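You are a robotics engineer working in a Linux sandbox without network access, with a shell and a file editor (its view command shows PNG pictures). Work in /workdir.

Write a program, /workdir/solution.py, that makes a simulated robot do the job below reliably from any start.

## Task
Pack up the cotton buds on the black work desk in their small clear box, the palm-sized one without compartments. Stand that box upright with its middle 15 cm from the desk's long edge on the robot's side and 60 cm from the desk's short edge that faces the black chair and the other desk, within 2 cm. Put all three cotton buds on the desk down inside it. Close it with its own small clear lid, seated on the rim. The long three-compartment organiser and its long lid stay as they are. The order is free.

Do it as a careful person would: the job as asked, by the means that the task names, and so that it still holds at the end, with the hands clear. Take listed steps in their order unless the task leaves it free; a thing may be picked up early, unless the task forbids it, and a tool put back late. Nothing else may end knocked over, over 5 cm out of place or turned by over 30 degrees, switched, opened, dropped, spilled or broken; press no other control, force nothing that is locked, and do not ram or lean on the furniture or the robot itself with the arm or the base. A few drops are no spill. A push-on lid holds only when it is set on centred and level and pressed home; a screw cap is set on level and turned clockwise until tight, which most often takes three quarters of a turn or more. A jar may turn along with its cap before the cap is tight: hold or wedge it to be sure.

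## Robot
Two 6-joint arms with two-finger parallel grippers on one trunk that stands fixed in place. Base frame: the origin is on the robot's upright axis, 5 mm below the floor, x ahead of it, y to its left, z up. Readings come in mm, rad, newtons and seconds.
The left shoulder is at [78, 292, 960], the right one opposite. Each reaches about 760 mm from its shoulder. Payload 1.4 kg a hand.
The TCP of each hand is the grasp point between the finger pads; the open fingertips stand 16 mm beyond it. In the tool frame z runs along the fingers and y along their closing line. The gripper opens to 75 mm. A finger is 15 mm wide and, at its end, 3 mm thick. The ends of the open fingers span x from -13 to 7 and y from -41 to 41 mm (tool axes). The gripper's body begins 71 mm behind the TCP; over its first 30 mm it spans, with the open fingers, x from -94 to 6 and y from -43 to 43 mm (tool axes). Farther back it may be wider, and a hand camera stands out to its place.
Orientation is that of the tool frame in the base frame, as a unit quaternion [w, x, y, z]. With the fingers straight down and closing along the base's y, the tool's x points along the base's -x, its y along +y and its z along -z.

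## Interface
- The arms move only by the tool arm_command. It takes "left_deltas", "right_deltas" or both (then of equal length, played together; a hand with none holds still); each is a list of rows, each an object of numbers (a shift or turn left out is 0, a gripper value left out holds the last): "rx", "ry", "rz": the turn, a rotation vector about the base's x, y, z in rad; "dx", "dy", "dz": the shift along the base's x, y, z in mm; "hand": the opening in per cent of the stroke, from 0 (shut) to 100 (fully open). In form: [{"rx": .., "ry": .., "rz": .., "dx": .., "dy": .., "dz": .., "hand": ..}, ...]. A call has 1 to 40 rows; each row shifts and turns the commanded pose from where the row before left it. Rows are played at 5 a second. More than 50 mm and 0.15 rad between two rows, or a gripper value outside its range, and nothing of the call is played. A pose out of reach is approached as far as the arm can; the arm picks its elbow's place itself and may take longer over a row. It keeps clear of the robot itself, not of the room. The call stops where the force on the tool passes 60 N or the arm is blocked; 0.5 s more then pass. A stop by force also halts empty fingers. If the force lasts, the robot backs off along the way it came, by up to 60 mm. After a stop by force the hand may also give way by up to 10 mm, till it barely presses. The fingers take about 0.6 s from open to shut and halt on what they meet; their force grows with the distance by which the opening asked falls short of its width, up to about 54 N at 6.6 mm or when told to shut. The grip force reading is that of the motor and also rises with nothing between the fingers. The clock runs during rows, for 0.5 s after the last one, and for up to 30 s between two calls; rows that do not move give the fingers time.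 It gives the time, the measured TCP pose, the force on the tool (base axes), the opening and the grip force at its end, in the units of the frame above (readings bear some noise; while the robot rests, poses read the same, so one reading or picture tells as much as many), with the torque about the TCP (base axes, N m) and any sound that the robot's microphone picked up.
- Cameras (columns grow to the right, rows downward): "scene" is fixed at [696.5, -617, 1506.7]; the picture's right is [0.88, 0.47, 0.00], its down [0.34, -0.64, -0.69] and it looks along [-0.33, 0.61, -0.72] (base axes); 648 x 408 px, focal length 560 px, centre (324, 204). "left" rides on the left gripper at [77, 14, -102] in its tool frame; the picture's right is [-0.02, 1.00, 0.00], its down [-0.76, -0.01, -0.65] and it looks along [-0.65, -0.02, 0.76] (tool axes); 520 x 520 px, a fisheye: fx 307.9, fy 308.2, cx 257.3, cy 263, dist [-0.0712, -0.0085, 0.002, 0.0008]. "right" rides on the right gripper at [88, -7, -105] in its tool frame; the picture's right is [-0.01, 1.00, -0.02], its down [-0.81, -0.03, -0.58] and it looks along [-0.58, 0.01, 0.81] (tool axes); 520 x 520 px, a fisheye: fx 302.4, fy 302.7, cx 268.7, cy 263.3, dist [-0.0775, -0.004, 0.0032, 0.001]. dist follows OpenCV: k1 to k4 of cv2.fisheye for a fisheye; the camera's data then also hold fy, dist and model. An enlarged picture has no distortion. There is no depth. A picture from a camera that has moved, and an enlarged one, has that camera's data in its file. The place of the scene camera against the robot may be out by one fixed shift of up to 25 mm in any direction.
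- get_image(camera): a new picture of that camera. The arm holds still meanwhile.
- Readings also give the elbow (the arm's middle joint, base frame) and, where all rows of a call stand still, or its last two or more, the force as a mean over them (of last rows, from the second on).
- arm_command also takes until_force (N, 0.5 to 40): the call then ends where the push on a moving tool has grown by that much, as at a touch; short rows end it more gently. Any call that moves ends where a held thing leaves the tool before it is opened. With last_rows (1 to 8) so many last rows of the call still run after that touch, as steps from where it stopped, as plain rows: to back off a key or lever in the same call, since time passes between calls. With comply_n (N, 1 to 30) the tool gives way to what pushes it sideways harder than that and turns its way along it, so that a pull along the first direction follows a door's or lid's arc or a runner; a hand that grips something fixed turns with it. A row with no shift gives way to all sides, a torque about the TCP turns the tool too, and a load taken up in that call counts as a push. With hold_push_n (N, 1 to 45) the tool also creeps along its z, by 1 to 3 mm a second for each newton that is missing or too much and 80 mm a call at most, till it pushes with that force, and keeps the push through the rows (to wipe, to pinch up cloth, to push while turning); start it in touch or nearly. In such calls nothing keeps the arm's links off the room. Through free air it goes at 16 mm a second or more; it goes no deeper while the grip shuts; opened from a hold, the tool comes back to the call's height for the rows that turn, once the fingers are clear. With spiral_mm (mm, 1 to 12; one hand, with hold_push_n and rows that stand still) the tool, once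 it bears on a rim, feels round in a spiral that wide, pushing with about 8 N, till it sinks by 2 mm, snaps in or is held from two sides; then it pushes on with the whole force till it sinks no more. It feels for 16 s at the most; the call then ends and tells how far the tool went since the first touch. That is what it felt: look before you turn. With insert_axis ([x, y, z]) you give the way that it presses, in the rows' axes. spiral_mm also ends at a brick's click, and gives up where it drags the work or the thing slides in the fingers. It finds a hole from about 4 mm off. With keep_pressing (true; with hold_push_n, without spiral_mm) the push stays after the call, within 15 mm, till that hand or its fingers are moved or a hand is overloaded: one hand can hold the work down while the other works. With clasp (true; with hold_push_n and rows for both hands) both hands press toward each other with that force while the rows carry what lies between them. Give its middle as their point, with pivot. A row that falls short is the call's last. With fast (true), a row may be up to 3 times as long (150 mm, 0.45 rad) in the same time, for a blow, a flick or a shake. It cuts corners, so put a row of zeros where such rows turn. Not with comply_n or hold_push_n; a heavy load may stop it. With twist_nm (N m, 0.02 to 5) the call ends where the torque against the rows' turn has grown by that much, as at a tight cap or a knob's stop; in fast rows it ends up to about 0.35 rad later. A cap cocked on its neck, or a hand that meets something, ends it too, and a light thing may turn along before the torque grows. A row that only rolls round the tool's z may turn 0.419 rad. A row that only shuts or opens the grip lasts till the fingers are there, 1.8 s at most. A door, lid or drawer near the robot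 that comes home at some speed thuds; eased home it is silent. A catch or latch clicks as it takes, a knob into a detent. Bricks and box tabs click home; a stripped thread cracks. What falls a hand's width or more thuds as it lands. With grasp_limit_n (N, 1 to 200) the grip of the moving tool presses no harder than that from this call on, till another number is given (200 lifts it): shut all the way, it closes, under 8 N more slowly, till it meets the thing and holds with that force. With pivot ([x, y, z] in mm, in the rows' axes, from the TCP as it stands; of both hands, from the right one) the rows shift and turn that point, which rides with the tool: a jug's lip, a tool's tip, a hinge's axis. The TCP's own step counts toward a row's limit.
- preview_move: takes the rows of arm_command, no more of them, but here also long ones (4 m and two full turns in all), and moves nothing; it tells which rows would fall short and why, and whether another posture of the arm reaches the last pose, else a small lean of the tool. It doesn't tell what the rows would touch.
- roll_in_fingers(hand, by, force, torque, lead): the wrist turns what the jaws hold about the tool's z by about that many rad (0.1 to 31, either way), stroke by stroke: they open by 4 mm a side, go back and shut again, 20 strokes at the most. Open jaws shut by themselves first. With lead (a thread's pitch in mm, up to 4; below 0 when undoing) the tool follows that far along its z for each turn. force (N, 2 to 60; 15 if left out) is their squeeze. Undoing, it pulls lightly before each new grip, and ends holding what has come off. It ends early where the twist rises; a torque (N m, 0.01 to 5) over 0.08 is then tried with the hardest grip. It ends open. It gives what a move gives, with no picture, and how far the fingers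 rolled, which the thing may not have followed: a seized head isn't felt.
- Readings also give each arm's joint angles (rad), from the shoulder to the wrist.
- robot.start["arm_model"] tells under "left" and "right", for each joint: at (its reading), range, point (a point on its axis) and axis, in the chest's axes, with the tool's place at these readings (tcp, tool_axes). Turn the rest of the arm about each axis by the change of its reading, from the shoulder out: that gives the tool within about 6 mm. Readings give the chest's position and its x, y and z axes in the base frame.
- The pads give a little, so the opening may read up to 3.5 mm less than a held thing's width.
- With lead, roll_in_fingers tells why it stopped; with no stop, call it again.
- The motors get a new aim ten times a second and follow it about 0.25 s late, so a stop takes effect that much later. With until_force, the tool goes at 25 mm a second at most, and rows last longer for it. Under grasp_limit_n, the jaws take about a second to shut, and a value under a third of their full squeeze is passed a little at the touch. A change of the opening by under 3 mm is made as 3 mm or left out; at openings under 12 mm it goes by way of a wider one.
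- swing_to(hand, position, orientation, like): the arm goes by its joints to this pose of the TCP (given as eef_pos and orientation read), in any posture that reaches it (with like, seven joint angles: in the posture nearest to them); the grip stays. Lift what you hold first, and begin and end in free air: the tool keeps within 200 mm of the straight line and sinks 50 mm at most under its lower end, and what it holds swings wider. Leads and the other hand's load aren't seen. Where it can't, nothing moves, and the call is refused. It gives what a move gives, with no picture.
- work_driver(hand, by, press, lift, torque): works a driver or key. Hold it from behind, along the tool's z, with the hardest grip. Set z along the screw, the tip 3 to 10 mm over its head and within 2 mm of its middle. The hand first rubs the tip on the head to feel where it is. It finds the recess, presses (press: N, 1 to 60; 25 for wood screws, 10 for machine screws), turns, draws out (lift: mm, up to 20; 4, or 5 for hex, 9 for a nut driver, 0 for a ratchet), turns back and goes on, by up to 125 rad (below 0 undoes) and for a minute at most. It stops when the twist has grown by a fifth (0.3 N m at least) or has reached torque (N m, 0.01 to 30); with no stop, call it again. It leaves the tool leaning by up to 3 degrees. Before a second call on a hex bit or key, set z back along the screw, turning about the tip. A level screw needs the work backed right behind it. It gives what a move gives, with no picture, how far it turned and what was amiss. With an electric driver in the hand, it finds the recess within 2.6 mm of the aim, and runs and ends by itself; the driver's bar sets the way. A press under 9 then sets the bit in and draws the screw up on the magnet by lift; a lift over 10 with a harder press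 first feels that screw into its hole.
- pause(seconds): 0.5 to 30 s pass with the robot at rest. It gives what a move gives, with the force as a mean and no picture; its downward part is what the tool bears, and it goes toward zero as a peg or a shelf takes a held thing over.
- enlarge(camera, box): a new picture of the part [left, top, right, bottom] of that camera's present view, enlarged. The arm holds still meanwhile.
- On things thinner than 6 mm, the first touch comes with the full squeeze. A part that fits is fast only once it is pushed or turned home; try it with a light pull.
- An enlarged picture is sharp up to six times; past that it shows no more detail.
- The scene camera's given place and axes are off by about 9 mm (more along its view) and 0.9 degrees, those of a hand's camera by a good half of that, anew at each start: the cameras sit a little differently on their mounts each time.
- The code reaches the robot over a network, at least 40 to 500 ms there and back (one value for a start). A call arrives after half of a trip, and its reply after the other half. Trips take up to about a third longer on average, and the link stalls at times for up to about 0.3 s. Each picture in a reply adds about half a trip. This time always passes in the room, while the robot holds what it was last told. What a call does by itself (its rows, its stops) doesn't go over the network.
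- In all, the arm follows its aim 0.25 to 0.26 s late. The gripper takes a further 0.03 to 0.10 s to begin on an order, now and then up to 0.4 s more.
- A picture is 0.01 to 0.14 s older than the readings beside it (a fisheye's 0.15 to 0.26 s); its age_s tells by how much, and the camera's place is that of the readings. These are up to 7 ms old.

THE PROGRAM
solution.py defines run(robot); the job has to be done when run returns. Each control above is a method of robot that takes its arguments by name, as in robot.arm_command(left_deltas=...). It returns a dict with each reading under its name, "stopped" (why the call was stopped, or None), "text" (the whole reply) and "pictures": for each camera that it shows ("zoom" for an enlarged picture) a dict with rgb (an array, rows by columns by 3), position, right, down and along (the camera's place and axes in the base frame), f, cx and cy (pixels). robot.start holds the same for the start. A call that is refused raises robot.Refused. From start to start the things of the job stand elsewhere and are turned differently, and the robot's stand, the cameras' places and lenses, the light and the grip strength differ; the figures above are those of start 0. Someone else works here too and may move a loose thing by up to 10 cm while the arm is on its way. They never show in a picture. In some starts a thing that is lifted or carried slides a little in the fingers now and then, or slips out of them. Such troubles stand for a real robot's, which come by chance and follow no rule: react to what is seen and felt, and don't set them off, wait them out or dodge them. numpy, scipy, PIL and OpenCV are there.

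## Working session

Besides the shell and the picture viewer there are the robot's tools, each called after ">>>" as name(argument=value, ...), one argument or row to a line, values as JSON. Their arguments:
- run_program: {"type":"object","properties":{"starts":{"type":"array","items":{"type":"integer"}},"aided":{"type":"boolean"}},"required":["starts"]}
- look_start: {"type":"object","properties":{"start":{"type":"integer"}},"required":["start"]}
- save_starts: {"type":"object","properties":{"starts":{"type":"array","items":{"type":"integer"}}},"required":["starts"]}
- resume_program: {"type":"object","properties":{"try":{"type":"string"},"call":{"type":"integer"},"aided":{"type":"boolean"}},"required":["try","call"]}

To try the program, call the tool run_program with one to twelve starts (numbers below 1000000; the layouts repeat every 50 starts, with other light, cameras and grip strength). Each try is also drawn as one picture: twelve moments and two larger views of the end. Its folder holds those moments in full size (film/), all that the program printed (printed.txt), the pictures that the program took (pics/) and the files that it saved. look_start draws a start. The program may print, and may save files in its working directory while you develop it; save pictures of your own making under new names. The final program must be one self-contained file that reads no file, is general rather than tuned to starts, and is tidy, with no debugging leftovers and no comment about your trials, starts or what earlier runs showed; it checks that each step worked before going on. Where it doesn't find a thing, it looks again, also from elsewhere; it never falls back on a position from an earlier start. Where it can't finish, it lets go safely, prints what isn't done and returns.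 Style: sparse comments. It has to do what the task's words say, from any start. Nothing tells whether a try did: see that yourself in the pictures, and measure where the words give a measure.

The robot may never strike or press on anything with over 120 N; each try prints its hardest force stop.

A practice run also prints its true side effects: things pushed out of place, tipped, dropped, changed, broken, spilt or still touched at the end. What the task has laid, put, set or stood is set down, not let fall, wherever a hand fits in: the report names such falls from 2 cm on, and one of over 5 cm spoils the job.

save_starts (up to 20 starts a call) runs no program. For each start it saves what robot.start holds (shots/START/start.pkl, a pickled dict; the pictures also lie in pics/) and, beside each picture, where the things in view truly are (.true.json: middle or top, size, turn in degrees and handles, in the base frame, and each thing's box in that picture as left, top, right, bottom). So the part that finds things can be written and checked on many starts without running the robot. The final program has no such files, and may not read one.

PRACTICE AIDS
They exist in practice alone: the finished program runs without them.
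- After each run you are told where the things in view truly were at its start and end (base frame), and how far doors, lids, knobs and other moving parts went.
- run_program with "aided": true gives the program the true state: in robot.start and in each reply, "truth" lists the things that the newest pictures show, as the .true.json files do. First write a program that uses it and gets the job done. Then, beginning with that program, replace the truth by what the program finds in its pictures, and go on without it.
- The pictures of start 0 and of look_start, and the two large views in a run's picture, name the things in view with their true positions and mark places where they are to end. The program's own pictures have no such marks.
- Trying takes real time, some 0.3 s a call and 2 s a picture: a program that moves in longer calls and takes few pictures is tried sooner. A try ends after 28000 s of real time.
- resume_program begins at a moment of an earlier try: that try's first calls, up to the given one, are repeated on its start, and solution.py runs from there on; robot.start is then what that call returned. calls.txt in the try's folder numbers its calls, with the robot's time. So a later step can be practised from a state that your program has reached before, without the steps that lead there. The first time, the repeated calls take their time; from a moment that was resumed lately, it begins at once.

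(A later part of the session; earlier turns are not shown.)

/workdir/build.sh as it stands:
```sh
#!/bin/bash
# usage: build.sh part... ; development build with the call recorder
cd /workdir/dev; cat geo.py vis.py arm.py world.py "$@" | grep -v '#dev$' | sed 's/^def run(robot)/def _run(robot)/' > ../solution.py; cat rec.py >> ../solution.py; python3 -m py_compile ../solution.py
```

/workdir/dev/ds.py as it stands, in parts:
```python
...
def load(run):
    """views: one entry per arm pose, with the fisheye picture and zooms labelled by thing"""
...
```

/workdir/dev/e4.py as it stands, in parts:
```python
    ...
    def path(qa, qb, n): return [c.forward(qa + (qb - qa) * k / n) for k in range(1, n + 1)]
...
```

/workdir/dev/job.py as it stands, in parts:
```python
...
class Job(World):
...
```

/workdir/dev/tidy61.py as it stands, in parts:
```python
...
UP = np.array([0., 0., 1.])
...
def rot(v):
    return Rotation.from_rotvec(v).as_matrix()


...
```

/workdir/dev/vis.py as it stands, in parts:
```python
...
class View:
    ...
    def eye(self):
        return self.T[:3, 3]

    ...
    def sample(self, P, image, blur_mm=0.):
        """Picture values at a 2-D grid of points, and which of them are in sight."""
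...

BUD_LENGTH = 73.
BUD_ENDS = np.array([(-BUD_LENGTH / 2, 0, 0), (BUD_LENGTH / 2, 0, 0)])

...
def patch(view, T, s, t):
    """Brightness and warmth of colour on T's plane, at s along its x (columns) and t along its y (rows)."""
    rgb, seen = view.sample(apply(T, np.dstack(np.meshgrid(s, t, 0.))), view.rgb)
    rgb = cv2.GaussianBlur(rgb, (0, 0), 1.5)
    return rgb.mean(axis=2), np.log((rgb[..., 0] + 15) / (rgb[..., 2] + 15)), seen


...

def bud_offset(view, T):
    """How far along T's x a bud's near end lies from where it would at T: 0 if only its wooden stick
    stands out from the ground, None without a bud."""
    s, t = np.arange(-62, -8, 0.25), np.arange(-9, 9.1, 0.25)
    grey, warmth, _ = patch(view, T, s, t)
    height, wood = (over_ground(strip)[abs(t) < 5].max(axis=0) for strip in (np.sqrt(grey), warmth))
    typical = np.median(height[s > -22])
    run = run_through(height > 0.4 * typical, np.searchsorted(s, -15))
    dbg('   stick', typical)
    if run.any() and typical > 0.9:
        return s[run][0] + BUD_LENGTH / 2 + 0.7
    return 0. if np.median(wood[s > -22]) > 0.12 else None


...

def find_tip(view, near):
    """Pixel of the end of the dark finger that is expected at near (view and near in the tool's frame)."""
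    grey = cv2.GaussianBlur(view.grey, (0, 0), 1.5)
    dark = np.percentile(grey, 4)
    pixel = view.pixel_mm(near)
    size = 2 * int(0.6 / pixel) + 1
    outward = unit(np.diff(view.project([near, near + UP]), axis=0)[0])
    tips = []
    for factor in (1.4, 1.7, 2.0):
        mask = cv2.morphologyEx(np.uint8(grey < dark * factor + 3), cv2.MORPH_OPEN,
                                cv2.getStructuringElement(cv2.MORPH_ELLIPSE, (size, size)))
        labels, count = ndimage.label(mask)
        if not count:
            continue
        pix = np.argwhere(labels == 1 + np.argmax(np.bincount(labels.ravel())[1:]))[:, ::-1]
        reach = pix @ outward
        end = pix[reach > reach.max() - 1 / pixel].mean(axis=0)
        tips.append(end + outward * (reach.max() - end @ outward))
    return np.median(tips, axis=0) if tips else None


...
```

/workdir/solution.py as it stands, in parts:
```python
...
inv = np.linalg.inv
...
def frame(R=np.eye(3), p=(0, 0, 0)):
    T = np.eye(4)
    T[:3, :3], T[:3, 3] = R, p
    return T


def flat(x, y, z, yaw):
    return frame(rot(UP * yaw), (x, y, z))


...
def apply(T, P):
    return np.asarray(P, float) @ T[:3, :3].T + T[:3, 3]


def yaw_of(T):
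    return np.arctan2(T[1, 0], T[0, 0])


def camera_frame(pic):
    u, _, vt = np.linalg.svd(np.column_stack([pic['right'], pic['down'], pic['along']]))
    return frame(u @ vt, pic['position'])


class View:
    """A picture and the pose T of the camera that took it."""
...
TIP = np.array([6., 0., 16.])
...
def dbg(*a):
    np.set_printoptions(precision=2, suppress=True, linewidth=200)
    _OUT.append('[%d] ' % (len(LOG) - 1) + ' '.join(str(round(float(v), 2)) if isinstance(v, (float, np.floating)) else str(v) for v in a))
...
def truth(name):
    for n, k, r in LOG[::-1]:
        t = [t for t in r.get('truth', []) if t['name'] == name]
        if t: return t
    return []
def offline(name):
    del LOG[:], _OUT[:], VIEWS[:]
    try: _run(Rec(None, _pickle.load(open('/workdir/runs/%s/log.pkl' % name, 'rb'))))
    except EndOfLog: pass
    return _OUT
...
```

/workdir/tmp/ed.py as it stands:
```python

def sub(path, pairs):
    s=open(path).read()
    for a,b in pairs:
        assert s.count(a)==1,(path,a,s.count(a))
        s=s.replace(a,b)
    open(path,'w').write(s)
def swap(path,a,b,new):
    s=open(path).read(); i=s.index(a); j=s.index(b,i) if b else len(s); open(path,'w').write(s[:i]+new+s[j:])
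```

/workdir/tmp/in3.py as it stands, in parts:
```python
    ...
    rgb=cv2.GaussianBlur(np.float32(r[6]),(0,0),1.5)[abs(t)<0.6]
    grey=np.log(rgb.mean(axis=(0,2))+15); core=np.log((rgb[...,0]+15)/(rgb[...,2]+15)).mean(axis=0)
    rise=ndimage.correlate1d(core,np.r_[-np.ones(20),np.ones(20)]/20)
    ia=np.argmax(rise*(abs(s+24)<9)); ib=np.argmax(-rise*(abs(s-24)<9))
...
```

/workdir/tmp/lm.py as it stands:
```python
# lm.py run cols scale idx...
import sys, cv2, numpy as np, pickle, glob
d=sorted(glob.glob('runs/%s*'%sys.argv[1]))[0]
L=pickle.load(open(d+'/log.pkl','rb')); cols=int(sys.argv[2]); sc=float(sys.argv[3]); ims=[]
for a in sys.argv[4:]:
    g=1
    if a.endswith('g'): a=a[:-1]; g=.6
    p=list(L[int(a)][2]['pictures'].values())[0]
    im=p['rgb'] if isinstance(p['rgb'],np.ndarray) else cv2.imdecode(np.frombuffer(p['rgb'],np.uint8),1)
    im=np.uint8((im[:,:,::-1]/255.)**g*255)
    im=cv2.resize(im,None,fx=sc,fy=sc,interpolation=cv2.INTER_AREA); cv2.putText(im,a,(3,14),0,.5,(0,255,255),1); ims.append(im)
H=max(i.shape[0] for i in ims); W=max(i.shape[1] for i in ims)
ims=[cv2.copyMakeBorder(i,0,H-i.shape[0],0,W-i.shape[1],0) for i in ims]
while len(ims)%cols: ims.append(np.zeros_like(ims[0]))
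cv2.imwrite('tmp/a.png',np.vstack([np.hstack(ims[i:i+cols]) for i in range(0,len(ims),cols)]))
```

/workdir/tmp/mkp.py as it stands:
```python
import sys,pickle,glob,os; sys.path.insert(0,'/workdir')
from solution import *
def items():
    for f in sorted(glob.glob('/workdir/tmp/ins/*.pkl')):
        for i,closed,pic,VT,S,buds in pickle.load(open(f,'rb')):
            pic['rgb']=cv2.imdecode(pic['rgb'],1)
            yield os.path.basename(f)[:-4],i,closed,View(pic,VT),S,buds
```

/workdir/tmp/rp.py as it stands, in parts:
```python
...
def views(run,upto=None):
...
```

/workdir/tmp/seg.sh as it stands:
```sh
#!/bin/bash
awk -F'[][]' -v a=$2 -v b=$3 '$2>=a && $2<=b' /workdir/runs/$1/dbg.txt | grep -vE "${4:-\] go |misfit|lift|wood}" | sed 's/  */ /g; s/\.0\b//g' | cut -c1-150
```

View /workdir/tmp/a.png

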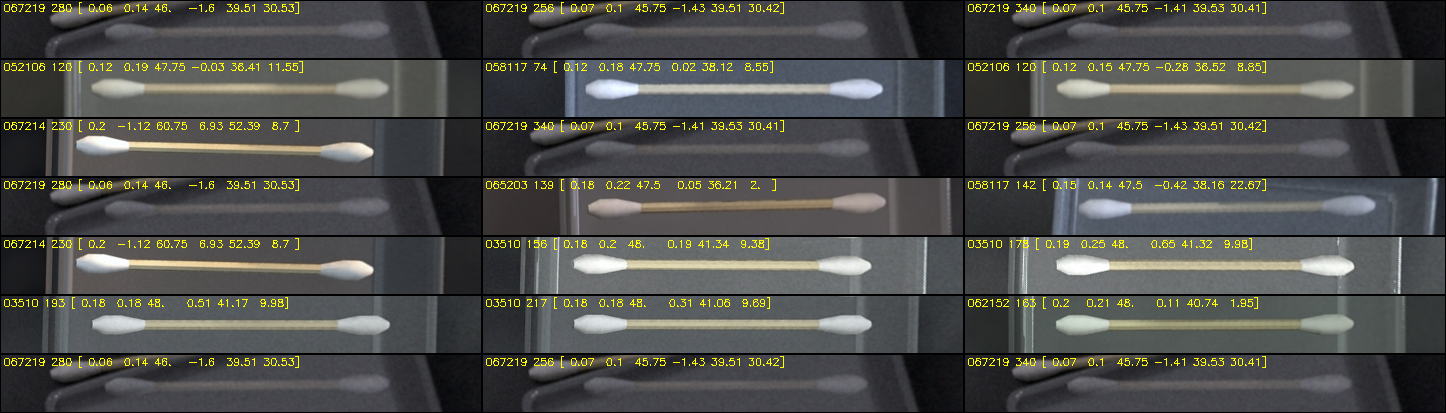

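```bash
cd /workdir && sed -i 's|core=np.log((rgb\[...,0\]+15)/(rgb\[...,2\]+15)).mean(axis=0)|core=-np.log(rgb[...,2]+15).mean(axis=0)|; s/ones(20)/ones(12)/g; s|\]/20)|]/12)|; s/<9))/<10))/g' tmp/in3.py && python3 tmp/in3.py; sed -i 's|core=-np.log(rgb\[...,2\]+15).mean(axis=0)|core=np.log((rgb[...,0]+15)/(rgb[...,2]+15)).mean(axis=0)-0.5*grey|' tmp/in3.py && python3 tmp/in3.py
```

```text
[[ 0.12  0.13  0.15  0.25  0.31  0.33  0.34]
 [-0.02  0.    0.03  0.19  0.26  0.28  0.34]
 [46.5  47.75 47.75 48.25 48.5  48.5  48.75]
 [-1.77 -0.81 -0.54  0.29  1.19  1.32  1.58]
 [36.32 36.51 36.54 37.2  40.27 41.13 41.49]
 [ 0.15  0.15  0.45 10.05 24.45 24.92 30.74]]
067_start217 77 [-12.31 -17.79  15.  ] [ 0.26  0.2  47.25  1.24 45.76 28.26]
067_start217 185 [-12.31 -17.79  15.  ] [ 0.25  0.19 47.25  1.07 45.92 28.3 ]
067_start220 74 [  6.28 -21.46  14.  ] [ 0.28  0.22 53.25  3.23 49.63 27.56]
067_start220 105 [ 6.22 -1.15 14.  ] [ 0.27  0.21 52.75  3.38 49.2   8.25]
067_start220 225 [ 6.22 -1.15 14.  ] [ 0.27  0.21 52.75  3.34 49.16  8.24]
067_start221 209 [ -6.47 -15.24  14.  ] [ 0.2   0.17 45.25  2.72 37.95 22.54]
067_start221 318 [-4.74 -7.03 14.  ] [ 0.23  0.2  47.    1.15 39.21 12.56]
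[[ 0.01 -0.22 57.    7.2  50.52 26.55]
 [ 0.02 -0.21 44.25 13.56 47.19 26.55]]
[[ 0.11  0.17  0.18  0.24  0.3   0.31  0.31]
 [-0.02  0.    0.03  0.18  0.26  0.28  0.34]
 [46.25 47.75 47.75 48.   48.25 48.29 48.5 ]
 [-1.65 -0.83 -0.53  0.27  1.16  1.25  1.46]
 [36.31 36.36 36.51 37.18 40.27 40.95 41.49]
 [ 0.15  0.15  0.45 10.05 24.45 24.92 30.63]]
067_start217 77 [-12.31 -17.79  15.  ] [ 0.25  0.2  47.25  1.24 45.76 28.26]
067_start217 185 [-12.31 -17.79  15.  ] [ 0.25  0.19 47.25  1.07 45.92 28.3 ]
067_start220 74 [  6.28 -21.46  14.  ] [ 0.26  0.22 53.    3.35 49.57 27.56]
067_start220 105 [ 6.22 -1.15 14.  ] [ 0.26  0.21 52.75  3.38 49.2   8.25]
067_start220 225 [ 6.22 -1.15 14.  ] [ 0.26  0.21 52.75  3.34 49.16  8.24]
067_start221 209 [ -6.47 -15.24  14.  ] [ 0.18  0.17 45.25  2.72 37.95 22.54]
067_start221 318 [-4.74 -7.03 14.  ] [ 0.2   0.2  46.75  1.02 39.14 12.56]
[[ 0.01 -0.32 57.75  7.58 51.47 26.55]
 [ 0.01 -0.31 56.    8.43 50.99 26.55]]
```

```bash
cd /workdir && for r in 218 219 221; do echo "== $r"; grep -E "INJECT|SETBACK|PACKED|PICK|BRING|DRAG" -A4 runs/067_start$r/dbg.txt | awk '/INJECT/{k=5} /INJECT|SETBACK|PICK|BRING|DRAG/{print; next} k>0&&/TRUE/{print; k--} /PACKED/{k=0; print substr($0,1,50)}' | sed 's/  */ /g; s/\.0\b//g; s/np\.//g' | cut -c1-90 | head -52; done
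```

```text
== 218
[41] PACKED [] []
[49] PICK left 0.15 [0. 0. 0.]
[59] INJECT bud
[59] TRUE bud [413, 89, 764] -176 30 [759, 768]
[59] TRUE bud [375, 103, 761] 116 0 [759, 764]
[59] TRUE bud [541, 387, 761] 0 0 [759, 764]
[59] TRUE bud box [422, 20, 769] 8 0 [759, 779]
[59] SETBACK injected slip
[67] PACKED [] []
[77] PICK left 0.15 [0. 0. 0.]
[90] INJECT bud
[90] TRUE bud [406, 77, 764] -172 79 [759, 769]
[90] TRUE bud [374, 107, 761] 115 0 [759, 764]
[90] TRUE bud [541, 387, 761] 0 0 [759, 764]
[90] TRUE bud box [422, 20, 769] 8 0 [759, 779]
[90] SETBACK injected slip
[98] PACKED [] []
[103] PICK left 0.15 [ 0. 0. -0.]
[113] INJECT bud
[113] TRUE bud [396, 74, 761] -169 60 [758, 765]
[113] TRUE bud [408, 68, 761] -172 0 [759, 764]
[113] TRUE bud [541, 387, 761] 0 0 [759, 764]
[113] TRUE bud box [422, 20, 769] 8 0 [759, 779]
[113] SETBACK injected slip
[121] PACKED [] []
[207] SETBACK a bud was moved
[210] PACKED [] []
[303] PICK left 0.15 [0. 0. 0.]
[315] SETBACK the bud did not go into the box
[323] PACKED [] []
[418] PICK left 0.15 [ 0. 0. -0.]
[433] SETBACK the bud did not go into the box
[441] PACKED [] []
[534] PICK left 0.15 [ 0. 0. -0.]
[549] SETBACK the bud did not go into the box
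[557] PACKED [] []
[650] PICK left 0.15 [0. 0. 0.]
[662] SETBACK the bud did not go into the box
[670] PACKED [] []
[763] PICK left 0.15 [ 0. 0. -0.]
[776] SETBACK the bud did not go into the box
[784] PACKED [] []
[880] PICK left 0.15 [ 0. 0. -0.]
[892] SETBACK the bud did not go into the box
[900] PACKED [] []
[994] PICK left 0.15 [ 0. 0. -0.]
[1006] SETBACK the bud did not go into the box
[1014] PACKED [] []
[1106] PICK left 0.15 [0. 0. 0.]
[1120] SETBACK the bud did not go into the box
[1128] PACKED [] []
[1217] PICK left 0.15 [ 0. 0. -0.]
== 219
[48] PACKED [] []
[64] PICK left 0.25 [ 0. 0. -0.]
[74] INJECT bud
[74] TRUE bud [423, 82, 760] -155 0 [758, 762]
[74] TRUE bud [369, 2, 760] -15 0 [758, 762]
[74] TRUE bud [580, 159, 760] -103 0 [758, 762]
[74] TRUE bud box [441, -55, 768] 6 0 [758, 778]
[74] SETBACK injected slip
[82] PACKED [] []
[87] PICK left 0.25 [0. 0. 0.]
[97] INJECT bud
[97] TRUE bud [432, 55, 760] -160 0 [758, 762]
[97] TRUE bud [369, 2, 760] -15 0 [758, 762]
[97] TRUE bud [580, 159, 760] -103 0 [758, 762]
[97] TRUE bud box [441, -55, 768] 6 0 [758, 778]
[97] SETBACK injected slip
[105] PACKED [] []
[110] PICK left 0.25 [0. 0. 0.]
[120] INJECT bud
[120] TRUE bud [432, 55, 760] -160 0 [758, 762]
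[120] TRUE bud [431, -4, 760] 7 0 [758, 762]
[120] TRUE bud [580, 159, 760] -103 0 [758, 762]
[120] TRUE bud box [441, -55, 768] 6 0 [758, 778]
[120] SETBACK injected slip
[128] PACKED [] []
[135] PICK left 0.25 [ 0. 0. -0.]
[147] SETBACK the bud did not go into the box
[155] PACKED [] []
[238] BRING right right [421.3 5.8] [428.67 73.82]
[256] PACKED [False_] [array([ 6.06, -21.2 , 
[265] SETBACK a bud was moved
[268] PACKED [False_] [array([ 6.08, -21.2 , 
[277] SETBACK a bud was moved
[280] PACKED [False_] [array([ 5.78, -21.29, 
[289] SETBACK a bud was moved
[292] PACKED [False_] [array([ 6.21, -20.54, 
[301] SETBACK a bud was moved
[304] PACKED [False_] [array([ 6.44, -20.78, 
[313] SETBACK a bud was moved
[316] PACKED [False_] [array([ 6.14, -20.87, 
[325] SETBACK a bud was moved
[328] PACKED [False_] [array([ 6.18, -20.55, 
[337] SETBACK a bud was moved
[340] PACKED [False_] [array([ 6.05, -20.89, 
[349] SETBACK a bud was moved
[352] PACKED [False_] [array([ 5.99, -20.61, 
[361] SETBACK a bud was moved
[364] PACKED [False_] [array([ 6.03, -20.9 , 
[373] SETBACK a bud was moved
[376] PACKED [False_] [array([ 5.99, -20.91, 
[385] SETBACK a bud was moved
== 221
[49] PACKED [] []
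[57] PICK right 0.15 [ 0. 0. -0.]
[68] INJECT bud
[68] TRUE bud [409, 229, 760] 145 0 [758, 762]
[68] TRUE bud [436, -320, 760] 175 60 [757, 763]
[68] TRUE bud [576, 229, 760] 117 0 [758, 762]
[68] TRUE bud box [442, -270, 768] -5 0 [758, 778]
[68] SETBACK injected slip
[76] PACKED [] []
[81] PICK right 0.15 [0. 0. 0.]
[98] PACKED [True_] [array([-2. , -8.85, -0. 
[100] BRING right left [ 442.59 -270.75] [430.87 -1.83]
[109] INJECT box
[109] TRUE bud [409, 229, 760] 145 0 [758, 762]
[109] TRUE bud [465, -171, 764] 175 60 [761, 767]
[109] TRUE bud [576, 229, 760] 117 0 [758, 762]
[109] TRUE bud box [462, -179, 768] -5 0 [758, 778]
[109] SETBACK injected slip
[117] PACKED [True_] [array([ 2.95, 8.25, -0. 
[119] BRING right left [ 463.09 -179.04] [430.85 -1.74]
[134] PACKED [True_] [array([ 2.8 , 7.95, -0. 
[145] PICK left 0.15 [ 0. 0. -0.]
[155] INJECT bud
[155] TRUE bud [423, 46, 760] 178 60 [757, 763]
[155] TRUE bud [429, 6, 764] 178 60 [761, 767]
[155] TRUE bud [576, 229, 760] 117 0 [758, 762]
[155] TRUE bud box [426, -2, 768] -2 0 [758, 778]
[155] SETBACK injected slip
[163] PACKED [True_] [array([ 2.8 , 7.95, -0. 
[168] PICK left 0.15 [ 0. 0. -0.]
[181] INJECT bud
[181] TRUE bud [419, -14, 772] 178 13 [762, 782]
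[181] TRUE bud [429, 6, 764] 178 60 [761, 767]
[181] TRUE bud [576, 229, 760] 117 0 [758, 762]
[181] TRUE bud box [426, -2, 768] -2 0 [758, 778]
[181] SETBACK injected slip
[189] PACKED [True_, True_] [array([2.8 , 7.
[191] PICK left 0.35 [ 0. 0. -0.]
[209] PACKED [True_, True_, True_] [array
[214] PACKED [True_, True_, True_] [array
[216] BRING left left [429.47 0.08] [421.04 180.22]
[235] PACKED [True_, True_, True_] [array
[235] DRAG left 0.6 1.4 [646.35 31.33] [547.61 34.85]
[249] PACKED [True_, True_, True_] [array
[249] DRAG left 0.3 1.4 [552.2 28.65] [467.14 36.88]
[261] PACKED [True_, True_, True_] [array
[270] INJECT lid
[270] TRUE bud [412, 165, 772] 177 13 [762, 782]
[270] TRUE bud [422, 189, 764] 177 60 [761, 767]
[270] TRUE bud [420, 178, 764] 178 0 [762, 766]
[270] TRUE bud box [420, 180, 768] -3 0 [758, 778]
[270] SETBACK injected slip
```

```bash
cd /workdir && bash tmp/seg.sh 067_start219 128 160 '\] go |misfit|lift|wood| fit ' | head -50; bash tmp/seg.sh 067_start218 300 323 '\] go |misfit|lift|wood| fit ' | head -30; python3 tmp/lm.py 067_start219 4 0.6 128 137 143 145 146 155 256
```

```text
[128] PACKED [] []
[128] TRUE bud [432, 55, 760] -160 0 [758, 762]
[128] TRUE bud [431, -4, 760] 7 0 [758, 762]
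[128] TRUE bud [580, 159, 760] -103 0 [758, 762]
[128] TRUE bud box [441, -55, 768] 6 0 [758, 778]
[131] budcand 0.86 [427.5 -6.64]
[132] bud right 1 (np.float64(74.5), np.float32(1.8186986), np.float32(0.2036689), np.float32(6.0922813)) [ 0.25 -1.58]
[135] bud left 1 (np.float64(74.5), np.float32(1.5735455), np.float32(0.18671618), np.float32(6.127778)) [1.08 0.74]
[135] PICK left 0.25 [ 0. 0. -0.]
[137] bud left 1 (np.float64(74.5), np.float32(1.6679792), np.float32(0.19033086), np.float32(5.78335)) [1.07 0.71]
[139] down [-0.92 -0.52 0.26] [-1.2 1.7 4.7]
[141] width 1.4
[141] TRUE bud [431, 57, 782] -160 2 [779, 784]
[141] TRUE bud [431, -4, 760] 7 0 [758, 762]
[141] TRUE bud [580, 159, 760] -103 0 [758, 762]
[142] stick 4.89
[142] end -2.3
[144] see left box 0.68 [0.04 0.73] [-1.47 0.51 0.47]
[145] stick 4.87
[145] end -16.3
[147] in [ 3.97 -3.29 -9.46] [ 0.4 -0.6 4.3]
[147] SETBACK the bud did not go into the box
[154] see left box 0.64 [-20.87 60.09] [-0.04 0.24 -0.08]
[154] moved 43.53
[155] PACKED [] []
[155] TRUE bud [434, 59, 760] -163 120 [757, 763]
[155] TRUE bud [421, 46, 760] 9 180 [758, 762]
[155] TRUE bud [580, 159, 760] -103 0 [758, 762]
[155] TRUE bud box [420, 6, 768] 3 0 [758, 778]
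[158] budcand 0.71 [436.5 55.37]
[159] bud right 0 (np.float64(55), np.float32(1.03666), np.float32(-0.005642548), np.float32(6.2512503)) [10.62 -0.03]
[159] bud right 0 (np.float64(54.25), np.float32(1.0416392), np.float32(-0.0059634596), np.float32(6.283333)) [10.83 0.03]
[159] budcand 0.32 [409.5 46.37]
[160] bud right 0 (np.float64(55), np.float32(1.0231627), np.float32(-0.007363096), np.float32(6.2890964)) [10.52 -0.15]
[160] bud right 0 (np.float64(56.5), np.float32(0.99264544), np.float32(0.0028592497), np.float32(2.419054)) [-39.97 -37.85]
[160] bud right 0 [-11.5 0.37]
[300] bud left 0 (np.float64(54), np.float32(0.93056774), np.float32(-0.005008608), np.float32(3.6819525)) [106.87 -13.38]
[300] bud left 0 (np.float64(53.75), np.float32(0.93101954), np.float32(-0.005164176), np.float32(3.6871176)) [106.88 -13.43]
[300] bud left 0.02 (np.float64(70.25), np.float32(1.0248848), np.float32(-0.010851309), np.float32(1.2913036)) [145.49 -38.85]
[300] bud left 0 (np.float64(54.25), np.float32(0.9259301), np.float32(-0.003722608), np.float32(3.5445995)) [106.86 -13.07]
[300] budcand 0.26 [337.5 277.81]
[301] bud left 0 (np.float64(105.5), np.float32(0.82931495), np.float32(-0.022678599), np.float32(3.859034)) [-58.3 206.78]
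[301] bud left 0 (np.float64(105), np.float32(0.8324317), np.float32(-0.023897931), np.float32(3.8566027)) [-58.31 206.96]
[301] bud left 0 (np.float64(114.25), np.float32(0.83299565), np.float32(-0.037104934), np.float32(3.2688007)) [-56.79 184.9 ]
[301] bud left 0 (np.float64(105.75), np.float32(0.8283779), np.float32(-0.02254793), np.float32(3.8510857)) [-58.3 206.72]
[303] bud left 1 (np.float64(75.25), np.float32(1.9175199), np.float32(0.1756431), np.float32(7.80443)) [1.88 1.33]
[303] PICK left 0.15 [0. 0. 0.]
[305] bud left 1 (np.float64(75), np.float32(1.793425), np.float32(0.16181579), np.float32(7.70417)) [1.63 0.27]
[307] down [-1.89 -0.91 -1.41] [ 0.6 -0.5 4.3]
[309] width 1.2
[309] TRUE bud [396, 74, 761] -169 60 [758, 765]
[309] TRUE bud [408, 68, 761] -172 0 [759, 764]
[309] TRUE bud [541, 387, 761] 0 0 [759, 764]
[310] stick 6.55
[310] end -3.55
[312] see left box 0.83 [0.19 0.21] [-0.2 -0.25 0.32]
[313] stick 7.54
[313] end -22.8
[315] in [ 0.16 -0.13 -4.42] [-0.3 -0.3 8.6]
[315] SETBACK the bud did not go into the box
[322] see left box 0.83 [-0. -0.98] [ 0.82 0.02 -0.16]
[323] PACKED [] []
[323] TRUE bud [396, 74, 761] -169 60 [758, 765]
[323] TRUE bud [408, 68, 761] -172 0 [759, 764]
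[323] TRUE bud [541, 389, 761] 0 120 [758, 765]
[323] TRUE bud box [422, 19, 769] 8 0 [759, 779]Traceback (most recent call last):
  File "/workdir/tmp/lm.py", line 8, in <module>
    p=list(L[int(a)][2]['pictures'].values())[0]
      ~~~~~~~~~~~~~~~~~~~~~~~~~~~~~~~~~~~~~~~^^^
IndexError: list index out of range
```

```bash
cd /workdir && cp dev/job.py dev/job67.py && cp dev/vis.py dev/vis67.py && cp dev/world.py dev/world67.py && ./build.sh x.py job.py e29.py && cp solution.py tmp/sol67inj.py && ./build.sh x.py job.py && cp solution.py tmp/sol67.py && cat > tmp/mkheld.py <<'E'
import sys,pickle,glob,os,importlib,numpy as np; sys.path.insert(0,'/workdir/tmp')
part=int(sys.argv[1]); os.makedirs('tmp/hb',exist_ok=True)
for n,d in enumerate(sorted(glob.glob('runs/05[058]*')+glob.glob('runs/06[257]*'))[::-1]):
    name=os.path.basename(d)
    if n%2!=part or os.path.exists('tmp/hb/%s.pkl'%name): continue
    S=importlib.import_module('sol67inj' if name[:3]=='067' else 'sol67'); out=[]
    if not hasattr(S,'_bo'): S._bo=S.bud_offset
    def bo(view,T):
        r=S._bo(view,T)
        s,t=np.arange(-62,0,.25),np.arange(-9,9.1,.25)
        rgb,seen=view.sample(S.apply(T,np.dstack(np.meshgrid(s,t,0.))),view.rgb)
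        tr=[S.apply(S.inv(T),b['centre']) for b in S.truth('cotton bud')]
        out.append((name,len(S.LOG)-1,r,min(tr,key=np.linalg.norm),np.uint8(rgb),seen))
        if len(out)>=14: raise S.EndOfLog
        return r
    S.bud_offset=bo
    def cb(self): raise S.EndOfLog
    S.Job.close_box=cb; S.Job.retire=lambda self: None
    try: S.offline(name)
    except BaseException as e: print(name,repr(e))
    pickle.dump(out,open('tmp/hb/%s.pkl'%name,'wb')); print(name,len(out),end='; ',flush=True)
E
(timeout 560 python3 tmp/mkheld.py 0 & timeout 560 python3 tmp/mkheld.py 1; wait) 2>&1 | cut -c1-1500 | tail
```

```text
067_start221 8; Stopped, as a bud was moved. Not done: putting the buds in; closing the box; standing the box at its place
VERDICT goal [-100. -326.] buds 1 lid [206.  69.  -6.] 0 setbacks 16 sets 0 presses 0
067_start220 1; Stopped, as a bud was moved. Not done: putting the buds in; closing the box; standing the box at its place
VERDICT goal [-59.  48.] buds 1 lid [ 169. -215.   -8.] 0 setbacks 15 sets 0 presses 0
067_start219 5; Stopped, as a bud was moved. Not done: putting the buds in; closing the box; standing the box at its place
VERDICT goal [ -26. -315.] buds 1 lid [184. 244.  -6.] 0 setbacks 16 sets 0 presses 0
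067_start217 1; 067_start215 8; 065_start214 0; 065_start212 6; 065_start208 10; 067_start218 14; 
```

```bash
cd /workdir && cat > tmp/mkheld2.py <<'E'
import sys,pickle,re,glob,os; sys.path.insert(0,'/workdir')
from solution import *
out=[]
for n,d in enumerate(sorted(glob.glob('runs/0[3-6]*'))):
    if not os.path.exists(d+'/views.pkl'): continue
    txt=open(d+'/dbg.txt').read()
    idx=re.findall(r'\[(\d+)\] +end (\S+)',txt)[:12]
    if not idx: continue
    L=pickle.load(open(d+'/log.pkl','rb')); V=pickle.load(open(d+'/views.pkl','rb'))
    for i,r in idx:
        i=int(i)
        if i not in V: continue
        cam=L[i][1]['camera']; tcp=np.array(L[i][2][cam+'_eef_pos'])
        B=[t for t in L[i][2].get('truth',[]) if t['name']=='cotton bud']
        if not B: continue
        b=min(B,key=lambda t:np.linalg.norm(t['centre']-tcp))
        view=View(L[i][2]['pictures']['zoom'],V[i])
        held=L[i][2][cam+'_grip_width']>0.3
        w,x,y,z=L[i][2][cam+'_orientation']; Rr=frame(Rotation.from_quat([x,y,z,w]).as_matrix(),tcp)
        pose=view.T@inv(camera_frame(view.pic))@Rr
        if held:
            T=flat(*b['centre'],np.radians(b['yaw']))
            if T[:3,0]@pose[:3,0]>0: T=T@flat(0,0,0,np.pi)
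        else: T=flat(*apply(pose,TIP),yaw_of(pose)+np.pi)@flat(4,0,2,0)
        s,t=np.arange(-62,0,.25),np.arange(-9,9.1,.25)
        rgb,seen=view.sample(apply(T,np.dstack(np.meshgrid(s,t,0.))),view.rgb)
        out.append((os.path.basename(d),i,None if r=='None' else float(r),held,np.uint8(rgb),seen,L[i][2][cam+'_grip_width']))
    del L
pickle.dump(out,open('tmp/hb.pkl','wb')); print(len(out))
E
time OMP_NUM_THREADS=1 python3 tmp/mkheld2.py; python3 - <<'E'
import pickle,numpy as np,cv2
R=pickle.load(open('/workdir/tmp/hb.pkl','rb'))
H=[r for r in R if r[3]]; print(len(H),np.percentile([r[2] for r in H if r[2] is not None],(0,1,5,50,95,99,100)),sum(r[2] is None for r in H),sum(r[2]==0 for r in H))
sel=sorted(H,key=lambda r:-abs((r[2] or 30)+2))[:24]+[r for r in R if not r[3]][::2][:12]
ims=[]
for r in sel:
    im=cv2.resize(r[4][:,:,::-1].copy(),None,fx=1.4,fy=1.4); cv2.putText(im,'%s %d %s %s'%(r[0][:3]+r[0][9:],r[1],r[2],r[6]),(2,10),0,.4,(0,255,255),1); ims.append(cv2.copyMakeBorder(im,1,1,1,1,0))
while len(ims)%4: ims.append(ims[0]*0)
cv2.imwrite('/workdir/tmp/a.png',np.vstack([np.hstack(ims[i:i+4]) for i in range(0,len(ims),4)]))
E
```

```text
Traceback (most recent call last):
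  File "/workdir/tmp/mkheld2.py", line 13, in <module>
    cam=L[i][1]['camera']; tcp=np.array(L[i][2][cam+'_eef_pos'])
                                        ~~~~~~~^^^^^^^^^^^^^^^^
KeyError: 'right_eef_pos'

real	0m1.125s
user	0m0.381s
sys	0m0.152s
Traceback (most recent call last):
  File "<stdin>", line 2, in <module>
FileNotFoundError: [Errno 2] No such file or directory: '/workdir/tmp/hb.pkl'
```

View /workdir/tmp/a.png

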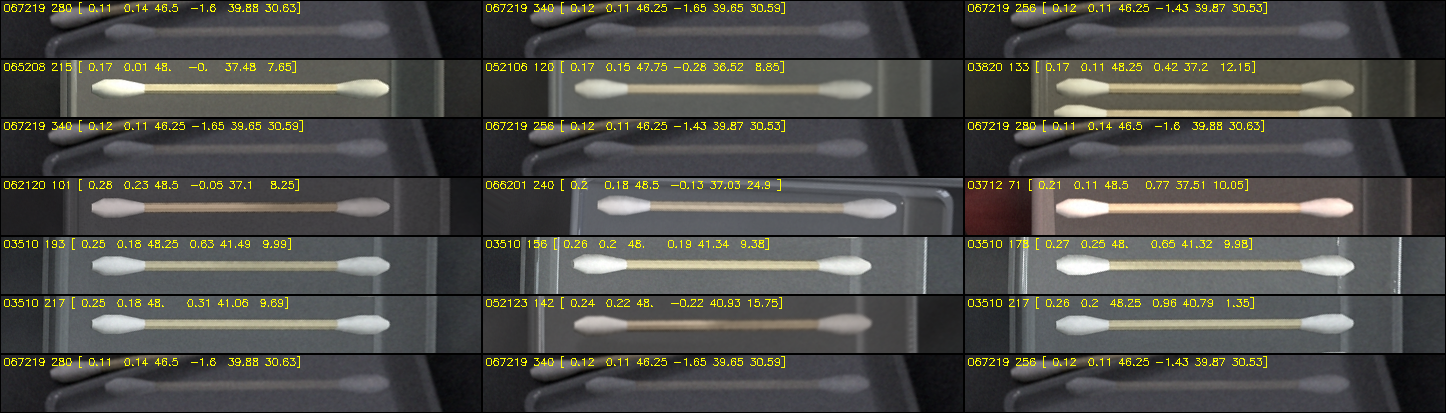

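```bash
cd /workdir && python3 - <<'E'
import sys; sys.path.insert(0,'tmp')
from ed import *
sub('tmp/mkheld2.py',[("cam=L[i][1]['camera']; tcp=np.array(L[i][2][cam+'_eef_pos'])","cam=L[i][1]['camera']; rd=next(l[2] for l in L[i::-1] if cam+'_eef_pos' in l[2]); tcp=np.array(rd[cam+'_eef_pos'])"),
("held=L[i][2][cam","held=rd[cam"),("w,x,y,z=L[i][2][cam","w,x,y,z=rd[cam"),("seen,L[i][2][cam","seen,rd[cam")])
E
time OMP_NUM_THREADS=1 python3 tmp/mkheld2.py; cat > tmp/hb1.py <<'E'
import pickle,numpy as np,cv2
R=pickle.load(open('/workdir/tmp/hb.pkl','rb'))
H=[r for r in R if r[3]]; print(len(H),np.percentile([r[2] for r in H if r[2] is not None],(0,1,5,50,95,99,100)),sum(r[2] is None for r in H),sum(r[2]==0 for r in H))
sel=sorted(H,key=lambda r:-abs((r[2] or 30)+2))[:24]+[r for r in R if not r[3]][::2][:12]
ims=[]
for r in sel:
    im=cv2.resize(r[4][:,:,::-1].copy(),None,fx=1.3,fy=1.3); cv2.putText(im,'%s %d %s %s'%(r[0][:3]+r[0][9:],r[1],r[2],r[6]),(2,10),0,.4,(0,255,255),1); ims.append(cv2.copyMakeBorder(im,1,1,1,1,0))
while len(ims)%4: ims.append(ims[0]*0)
cv2.imwrite('/workdir/tmp/a.png',np.vstack([np.hstack(ims[i:i+4]) for i in range(0,len(ims),4)]))
E
python3 tmp/hb1.py
```

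```text
615
598 [-50.5    -40.75   -37.5     -0.55     0.45     0.9625   2.7   ] 2 3
real	0m30.283s
user	0m7.494s
sys	0m3.403s
```

```bash
cd /workdir && sed -i 's/^R=pickle.load(open(.\/workdir\/tmp\/hb.pkl.,.rb.))/&; R=[(r[0],r[1],round(r[2]+37.2,1) if r[2] and r[2]<-26 else r[2])+r[3:] for r in R]/' tmp/hb1.py && python3 tmp/hb1.py
```

```text
598 [-23.55    -9.5     -5.55    -0.3      0.45     0.9625   2.7   ] 2 22
```

View /workdir/tmp/a.png

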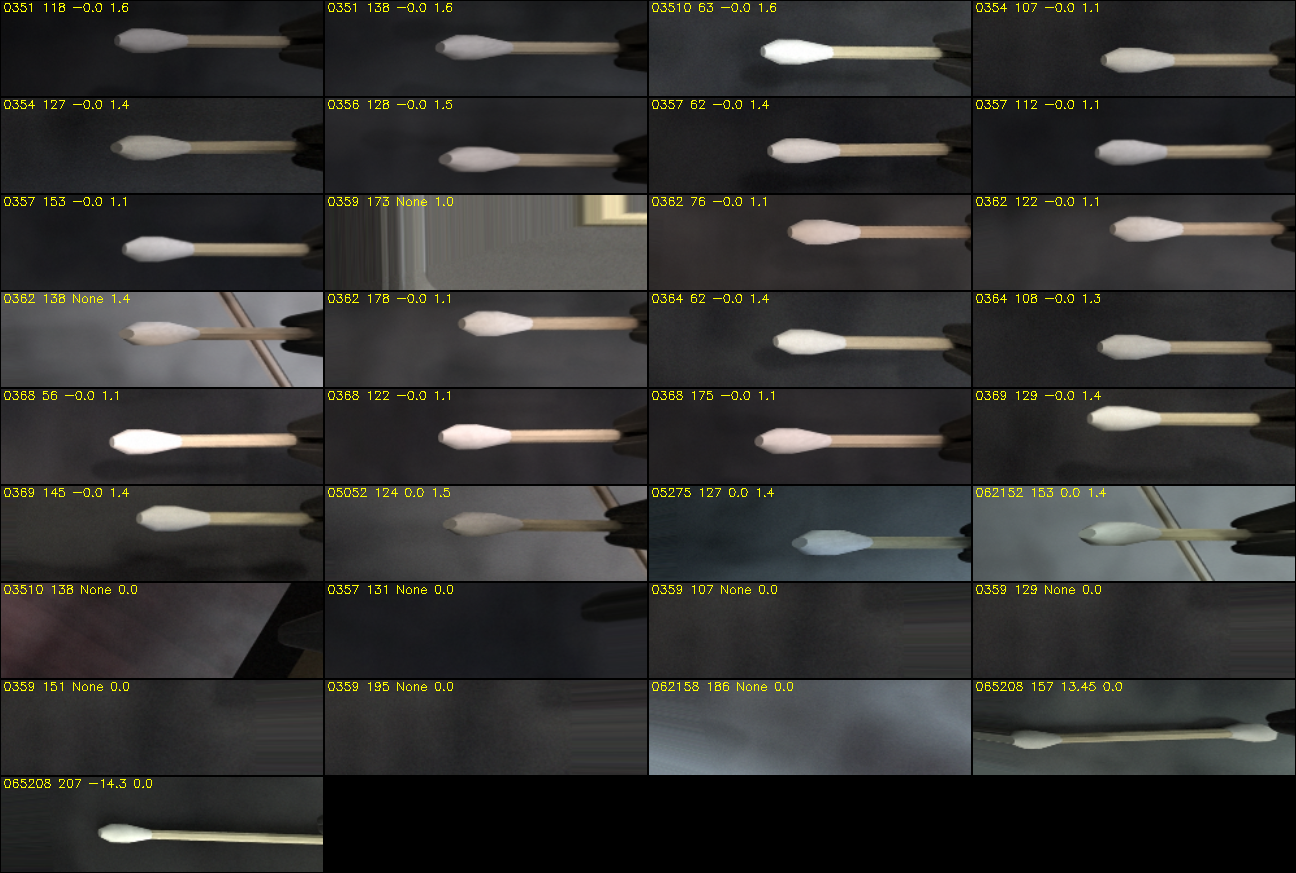

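```bash
cd /workdir && cat > tmp/hb2.py <<'E'
import pickle,numpy as np,cv2,glob
from scipy import ndimage
R=pickle.load(open('/workdir/tmp/hb.pkl','rb'))
for f in glob.glob('/workdir/tmp/hb/*.pkl'):
    R+=[(r[0],r[1],r[2],np.linalg.norm(r[3])<8,r[4],r[5],9) for r in pickle.load(open(f,'rb'))]
s,t=np.arange(-62,0,.25),np.arange(-9,9.1,.25)
def over_ground(strip): return np.maximum(strip - np.maximum(np.median(strip[:8], axis=0), np.median(strip[-8:], axis=0)), 0)
out=[]
for r in R:
    rgb=cv2.GaussianBlur(np.float32(r[4]),(0,0),1.5); grey=rgb.mean(axis=2); warmth=np.log((rgb[...,0]+15)/(rgb[...,2]+15))
    wood=np.median(over_ground(warmth)[:,abs(s+15)<5],axis=1)*(abs(t)<5)
    t0=t[wood>0.6*wood.max()].mean() if wood.max()>0 else 0
    t0=t[np.argmax(ndimage.uniform_filter1d(wood,7))]
    rise=ndimage.correlate1d((warmth-.5*np.log(grey+15))[abs(t-t0)<.6].mean(axis=0),np.repeat((-1,1),12)/12)
    riw=ndimage.correlate1d((warmth)[abs(t-t0)<.6].mean(axis=0),np.repeat((-1,1),12)/12)
    rise=np.minimum(rise,riw)
    k=np.argmax(rise*(abs(s+27)<16))
    out.append((wood.max(),t0,rise[k],s[k]+24))
out=np.array(out); np.set_printoptions(precision=2,suppress=True,linewidth=200)
held=np.array([r[3] for r in R])
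print(np.percentile(out[held],(0,.5,2,50,98,99.5,100),axis=0).T); print(out[~held].T)
k=np.nonzero(held)[0]
sel=list(k[np.argsort(out[k,0])[:6]])+list(k[np.argsort(out[k,2])[:6]])+list(k[np.argsort(-abs(out[k,3]+1))[:8]])+[j for j in k if R[j][2] and -26<R[j][2]<-12][:4]
ims=[]
for j in sel:
    r=R[j]; im=cv2.resize(r[4][:,:,::-1].copy(),None,fx=1.3,fy=1.3); cv2.putText(im,'%s %d %s'%(r[0][:3]+r[0][9:],r[1],out[j]),(2,10),0,.4,(0,255,255),1); ims.append(cv2.copyMakeBorder(im,1,1,1,1,0))
while len(ims)%4: ims.append(ims[0]*0)
cv2.imwrite('/workdir/tmp/a.png',np.vstack([np.hstack(ims[i:i+4]) for i in range(0,len(ims),4)]))
E
python3 tmp/hb2.py
```

```text
[[  0.     0.     0.05   0.26   0.35   0.38   0.39]
 [ -9.    -9.    -4.     0.5    4.     4.     4.  ]
 [  0.01   0.01   0.07   0.18   0.24   0.25   0.27]
 [-14.75  -5.71  -3.82   0.75   5.75   6.5    9.75]]
[[  0.     0.3    0.02   0.21   0.02   0.22   0.01   0.22   0.02   0.2    0.01   0.     0.     0.2    0.27   0.02   0.22   0.19   0.1    0.06   0.22   0.22   0.27   0.26   0.26   0.26   0.26   0.27
    0.29   0.29   0.31   0.29]
 [ -9.    -3.75   0.     0.75   1.     1.75   0.     2.    -1.25   1.25   0.     4.    -9.    -1.75   1.25   1.5    2.5   -4.     4.     0.5    3.     0.25   0.     0.     0.25   0.25   0.    -0.25
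   -0.25   0.     0.     0.  ]
 [  0.03   0.19   0.02   0.14   0.02   0.17   0.01   0.14   0.01   0.03   0.     0.02   0.     0.17  -0.     0.     0.14   0.19   0.07   0.03   0.15   0.16   0.17   0.18   0.18   0.17   0.17   0.18
    0.18   0.19   0.2    0.19]
 [  7.75 -14.75  -8.   -18.75  10.25 -18.5    8.5  -18.75 -16.5  -18.75 -18.75  -7.   -18.75  -9.5  -38.   -10.    -9.   -15.5   -3.25   2.25 -16.5    1.    -2.75  -1.    -2.    -3.    -1.75   0.
   -1.5    0.75  -0.75   2.  ]]
```

View /workdir/tmp/a.png

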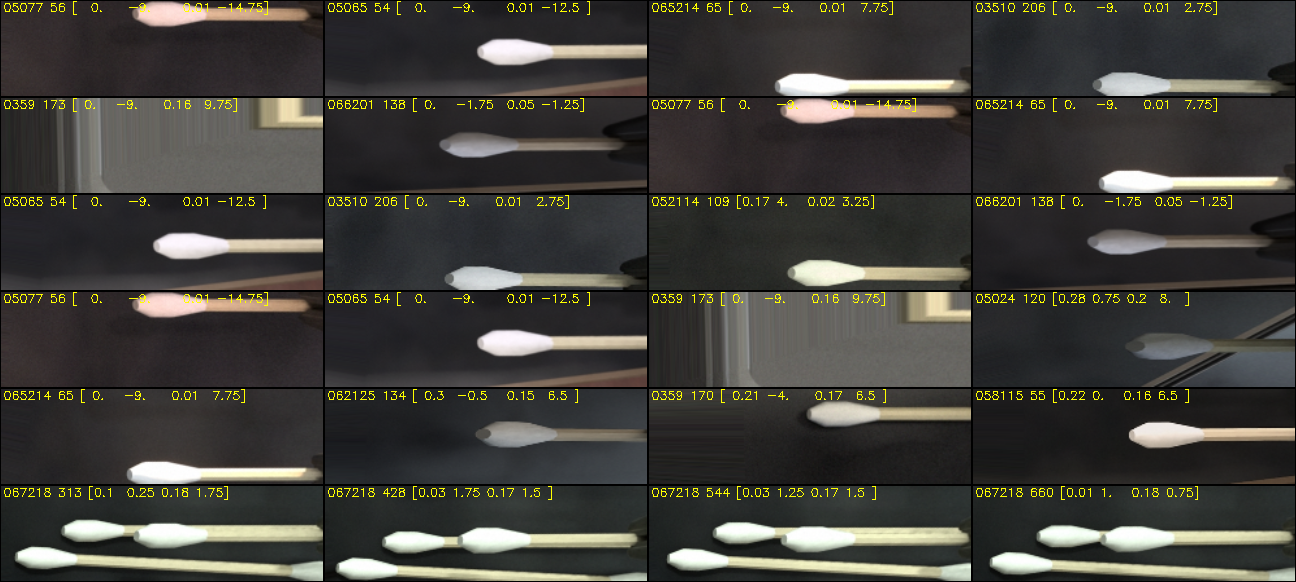

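```bash
cd /workdir && python3 - <<'E'
import sys; sys.path.insert(0,'tmp')
from ed import *
sub('dev/vis.py',[("BUD_LENGTH = 73.\n","BUD_LENGTH, STICK = 73., 48.\n")])
swap('dev/vis.py','def bud_offset(','def find_tip(','''def head_steps(view, T, s):
    """How sharply, at s along T's x, pale cotton turns into darker and warmer wood (above 0) or back (below 0)."""
    grey, warmth, _ = patch(view, T, s, (-0.4, 0., 0.4))
    cues = np.mean([warmth, warmth - np.log(grey + 15) / 2, 0 * grey], axis=1)
    return np.median(ndimage.correlate1d(cues, np.repeat((-1, 1), 12) / 12), axis=0)


def bud_offset(view, T):
    """How far along T's x a bud's near head lies from where it would at T, or None without a bud."""
    s = np.arange(-46, -9, 0.25)
    steps = head_steps(view, T, s)
    dbg('   stick', steps.max())
    return s[steps.argmax()] + STICK / 2 if steps.max() > 0.07 else None


def wooden_lines(view, T):
    """Yields poses along the thin, wood-coloured lines around T on its plane, strongest first."""
    s, t = np.arange(-38, 38, 0.3), np.arange(-28, 28, 0.3)
    _, warmth, _ = patch(view, T, s, t)
    narrow = cv2.morphologyEx(warmth, cv2.MORPH_TOPHAT, np.ones((25, 25)))
    left = wood = np.dstack(np.meshgrid(s, t))[np.minimum(warmth - np.median(warmth), narrow) > 0.08]
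    for _ in range(6):
        votes = []
        for yaw in np.radians(np.arange(-90, 90, 1.5)):
            counts = np.histogram(left @ (-np.sin(yaw), np.cos(yaw)), 260, (-39, 39))[0]
            counts = np.convolve(counts, np.hanning(13) ** 0.5, 'same')
            votes.append((counts.max(), yaw, 0.3 * counts.argmax() - 38.85))
        count, yaw, offset = max(votes)
        if count < 450:
            return
        along, across = rot(UP * yaw)[:2, :2].T
        middle = np.percentile(wood[abs(wood @ across - offset) < 1.5] @ along, (4, 96)).mean()
        yield T @ flat(*(middle * along + offset * across), 0, yaw)
        left = left[abs(left @ across - offset) > 2]


def buds_around(view, T):
    """Poses and seeming sizes (1 if true) of the buds around T on its plane, however close together they lie."""
    s, found = np.arange(-38, 38, 0.25), []
    for line in wooden_lines(view, T):
        steps = head_steps(view, line, s)
        a, b = np.argmax(steps * (s < -13)), np.argmin(steps * (s > 13))
        bud, size = line @ flat((s[a] + s[b]) / 2, 0, 0, 0), (s[b] - s[a]) / STICK
        dbg('   wood', steps[a], steps[b], size)
        if min(steps[a], -steps[b]) > 0.06 and 0.8 < size < 1.2:
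            found.append((bud, size))
    return found[:3]


''')
E
./build.sh x.py job.py; cat > tmp/in4.py <<'E'
import sys; sys.path.insert(0,'/workdir/tmp')
from mkp import *
rows=[]; n=0; last=None
for name,i,closed,view,S,buds in items():
    if closed: continue
    key=(name,str(np.round([b[0] for b in buds])))
    if name[:3]=='067' and key==last and i%5: continue
    last=key
    T=S@flat(0,0,6,0); n+=1
    found=buds_around(view,T)
    if len(found)!=len(buds): print(name,i,len(found),len(buds))
    for F,size in found:
        L=inv(T)@F; b=min(buds,key=lambda b:np.linalg.norm(b[0][:2]-L[:2,3]))
        rows.append((b[0][2]>9,size,*abs(apply(L,BUD_ENDS*size))[:,:2].max(axis=0),*(L[:2,3]-b[0][:2])))
A=np.array(rows); np.set_printoptions(precision=2,suppress=True,linewidth=200)
print(n,len(A)); print(np.percentile(A[A[:,0]==0,1:],(0,1,50,99,100),axis=0).T); print(A[A[:,0]==1][::3])
import pickle
d=[]
for f in glob.glob('/workdir/tmp/hb/*.pkl'):
    for r in pickle.load(open(f,'rb')):
        s,t=np.arange(-62,0,.25),np.arange(-9,9.1,.25)
        pic=dict(rgb=r[4],f=4000.,cx=248,cy=36); v=View(pic,frame(p=(0,0,-1000)))
        d.append((r[2] if r[2] is not None else 99,bud_offset(v,np.eye(4)) if bud_offset(v,np.eye(4)) is not None else 99,np.linalg.norm(r[3])))
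print(np.array(d).T.round(1))
E
OMP_NUM_THREADS=1 python3 tmp/in4.py
```

```text
566 783
[[ 0.96  0.99  1.    1.01  1.01]
 [36.32 36.38 37.15 40.64 41.34]
 [ 0.15  0.15 10.05 24.47 30.22]
 [-1.62 -0.66  0.29  1.28  1.43]
 [-1.13 -1.02 -0.09  0.87  2.89]]
[[ 1.    0.98 45.76 28.26  1.26 -1.17]
 [ 1.    0.98 45.93 28.3   1.09 -1.21]
 [ 1.    1.1  49.27  8.26  3.43 -0.84]
 [ 1.    0.94 38.18 19.25  2.61 -3.41]
 [ 1.    0.97 38.96 12.55  1.04 -2.74]]
[[ -3.3  -2.    0.2  -0.6  -1.6  -0.1  -5.6  -0.1  -2.8 -13.3  -1.8  -0.3   0.2   0.4  13.4  99.  -14.3  -2.8   0.7  -2.   -1.   -0.6  -2.3 -16.3  -2.3  -0.3  -2.8   0.2  -2.3  -0.1   0.4   1.2
    2.   -1.   -3.6 -22.8  -1.8 -23.6  -2.8 -21.8  -3.8 -21.3  -2.6 -22.8  -2.6  -2.    0.2  -0.8  -2.3  -0.3  -2.8   0.2  -1.8]
 [ -2.8  -1.2   0.8   0.2  -0.5   1.   -4.2   1.2  -2.   99.   -1.2   0.5   1.    1.   99.   99.   99.   -1.2   1.5  -0.5   0.2   0.2  -1.    1.2  -1.5   0.8  -1.5   1.2  -1.2   1.2   1.    2.
    1.   -0.2  -2.8   0.8  -0.8   1.   -1.8   1.   -3.    1.   -1.8   1.   -1.5  -0.8   1.2   0.2  -1.5   0.8  -0.8   2.   -1.2]
 [  4.4   2.7   1.2   4.6   4.6   3.3   6.    3.2   5.2  28.    7.    3.    5.8   2.7  24.7  47.1  29.2   0.8   4.    1.6   0.9   1.5   2.    0.6   4.1   1.8   3.9   6.5   4.8   6.2  27.2   2.2
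    2.9   1.7  24.6   1.1  23.8   1.3  25.9   1.2  26.1   1.1  21.5   1.9   5.3   1.    2.6  24.8  21.2  42.3  25.2  39.9   5.7]]
```

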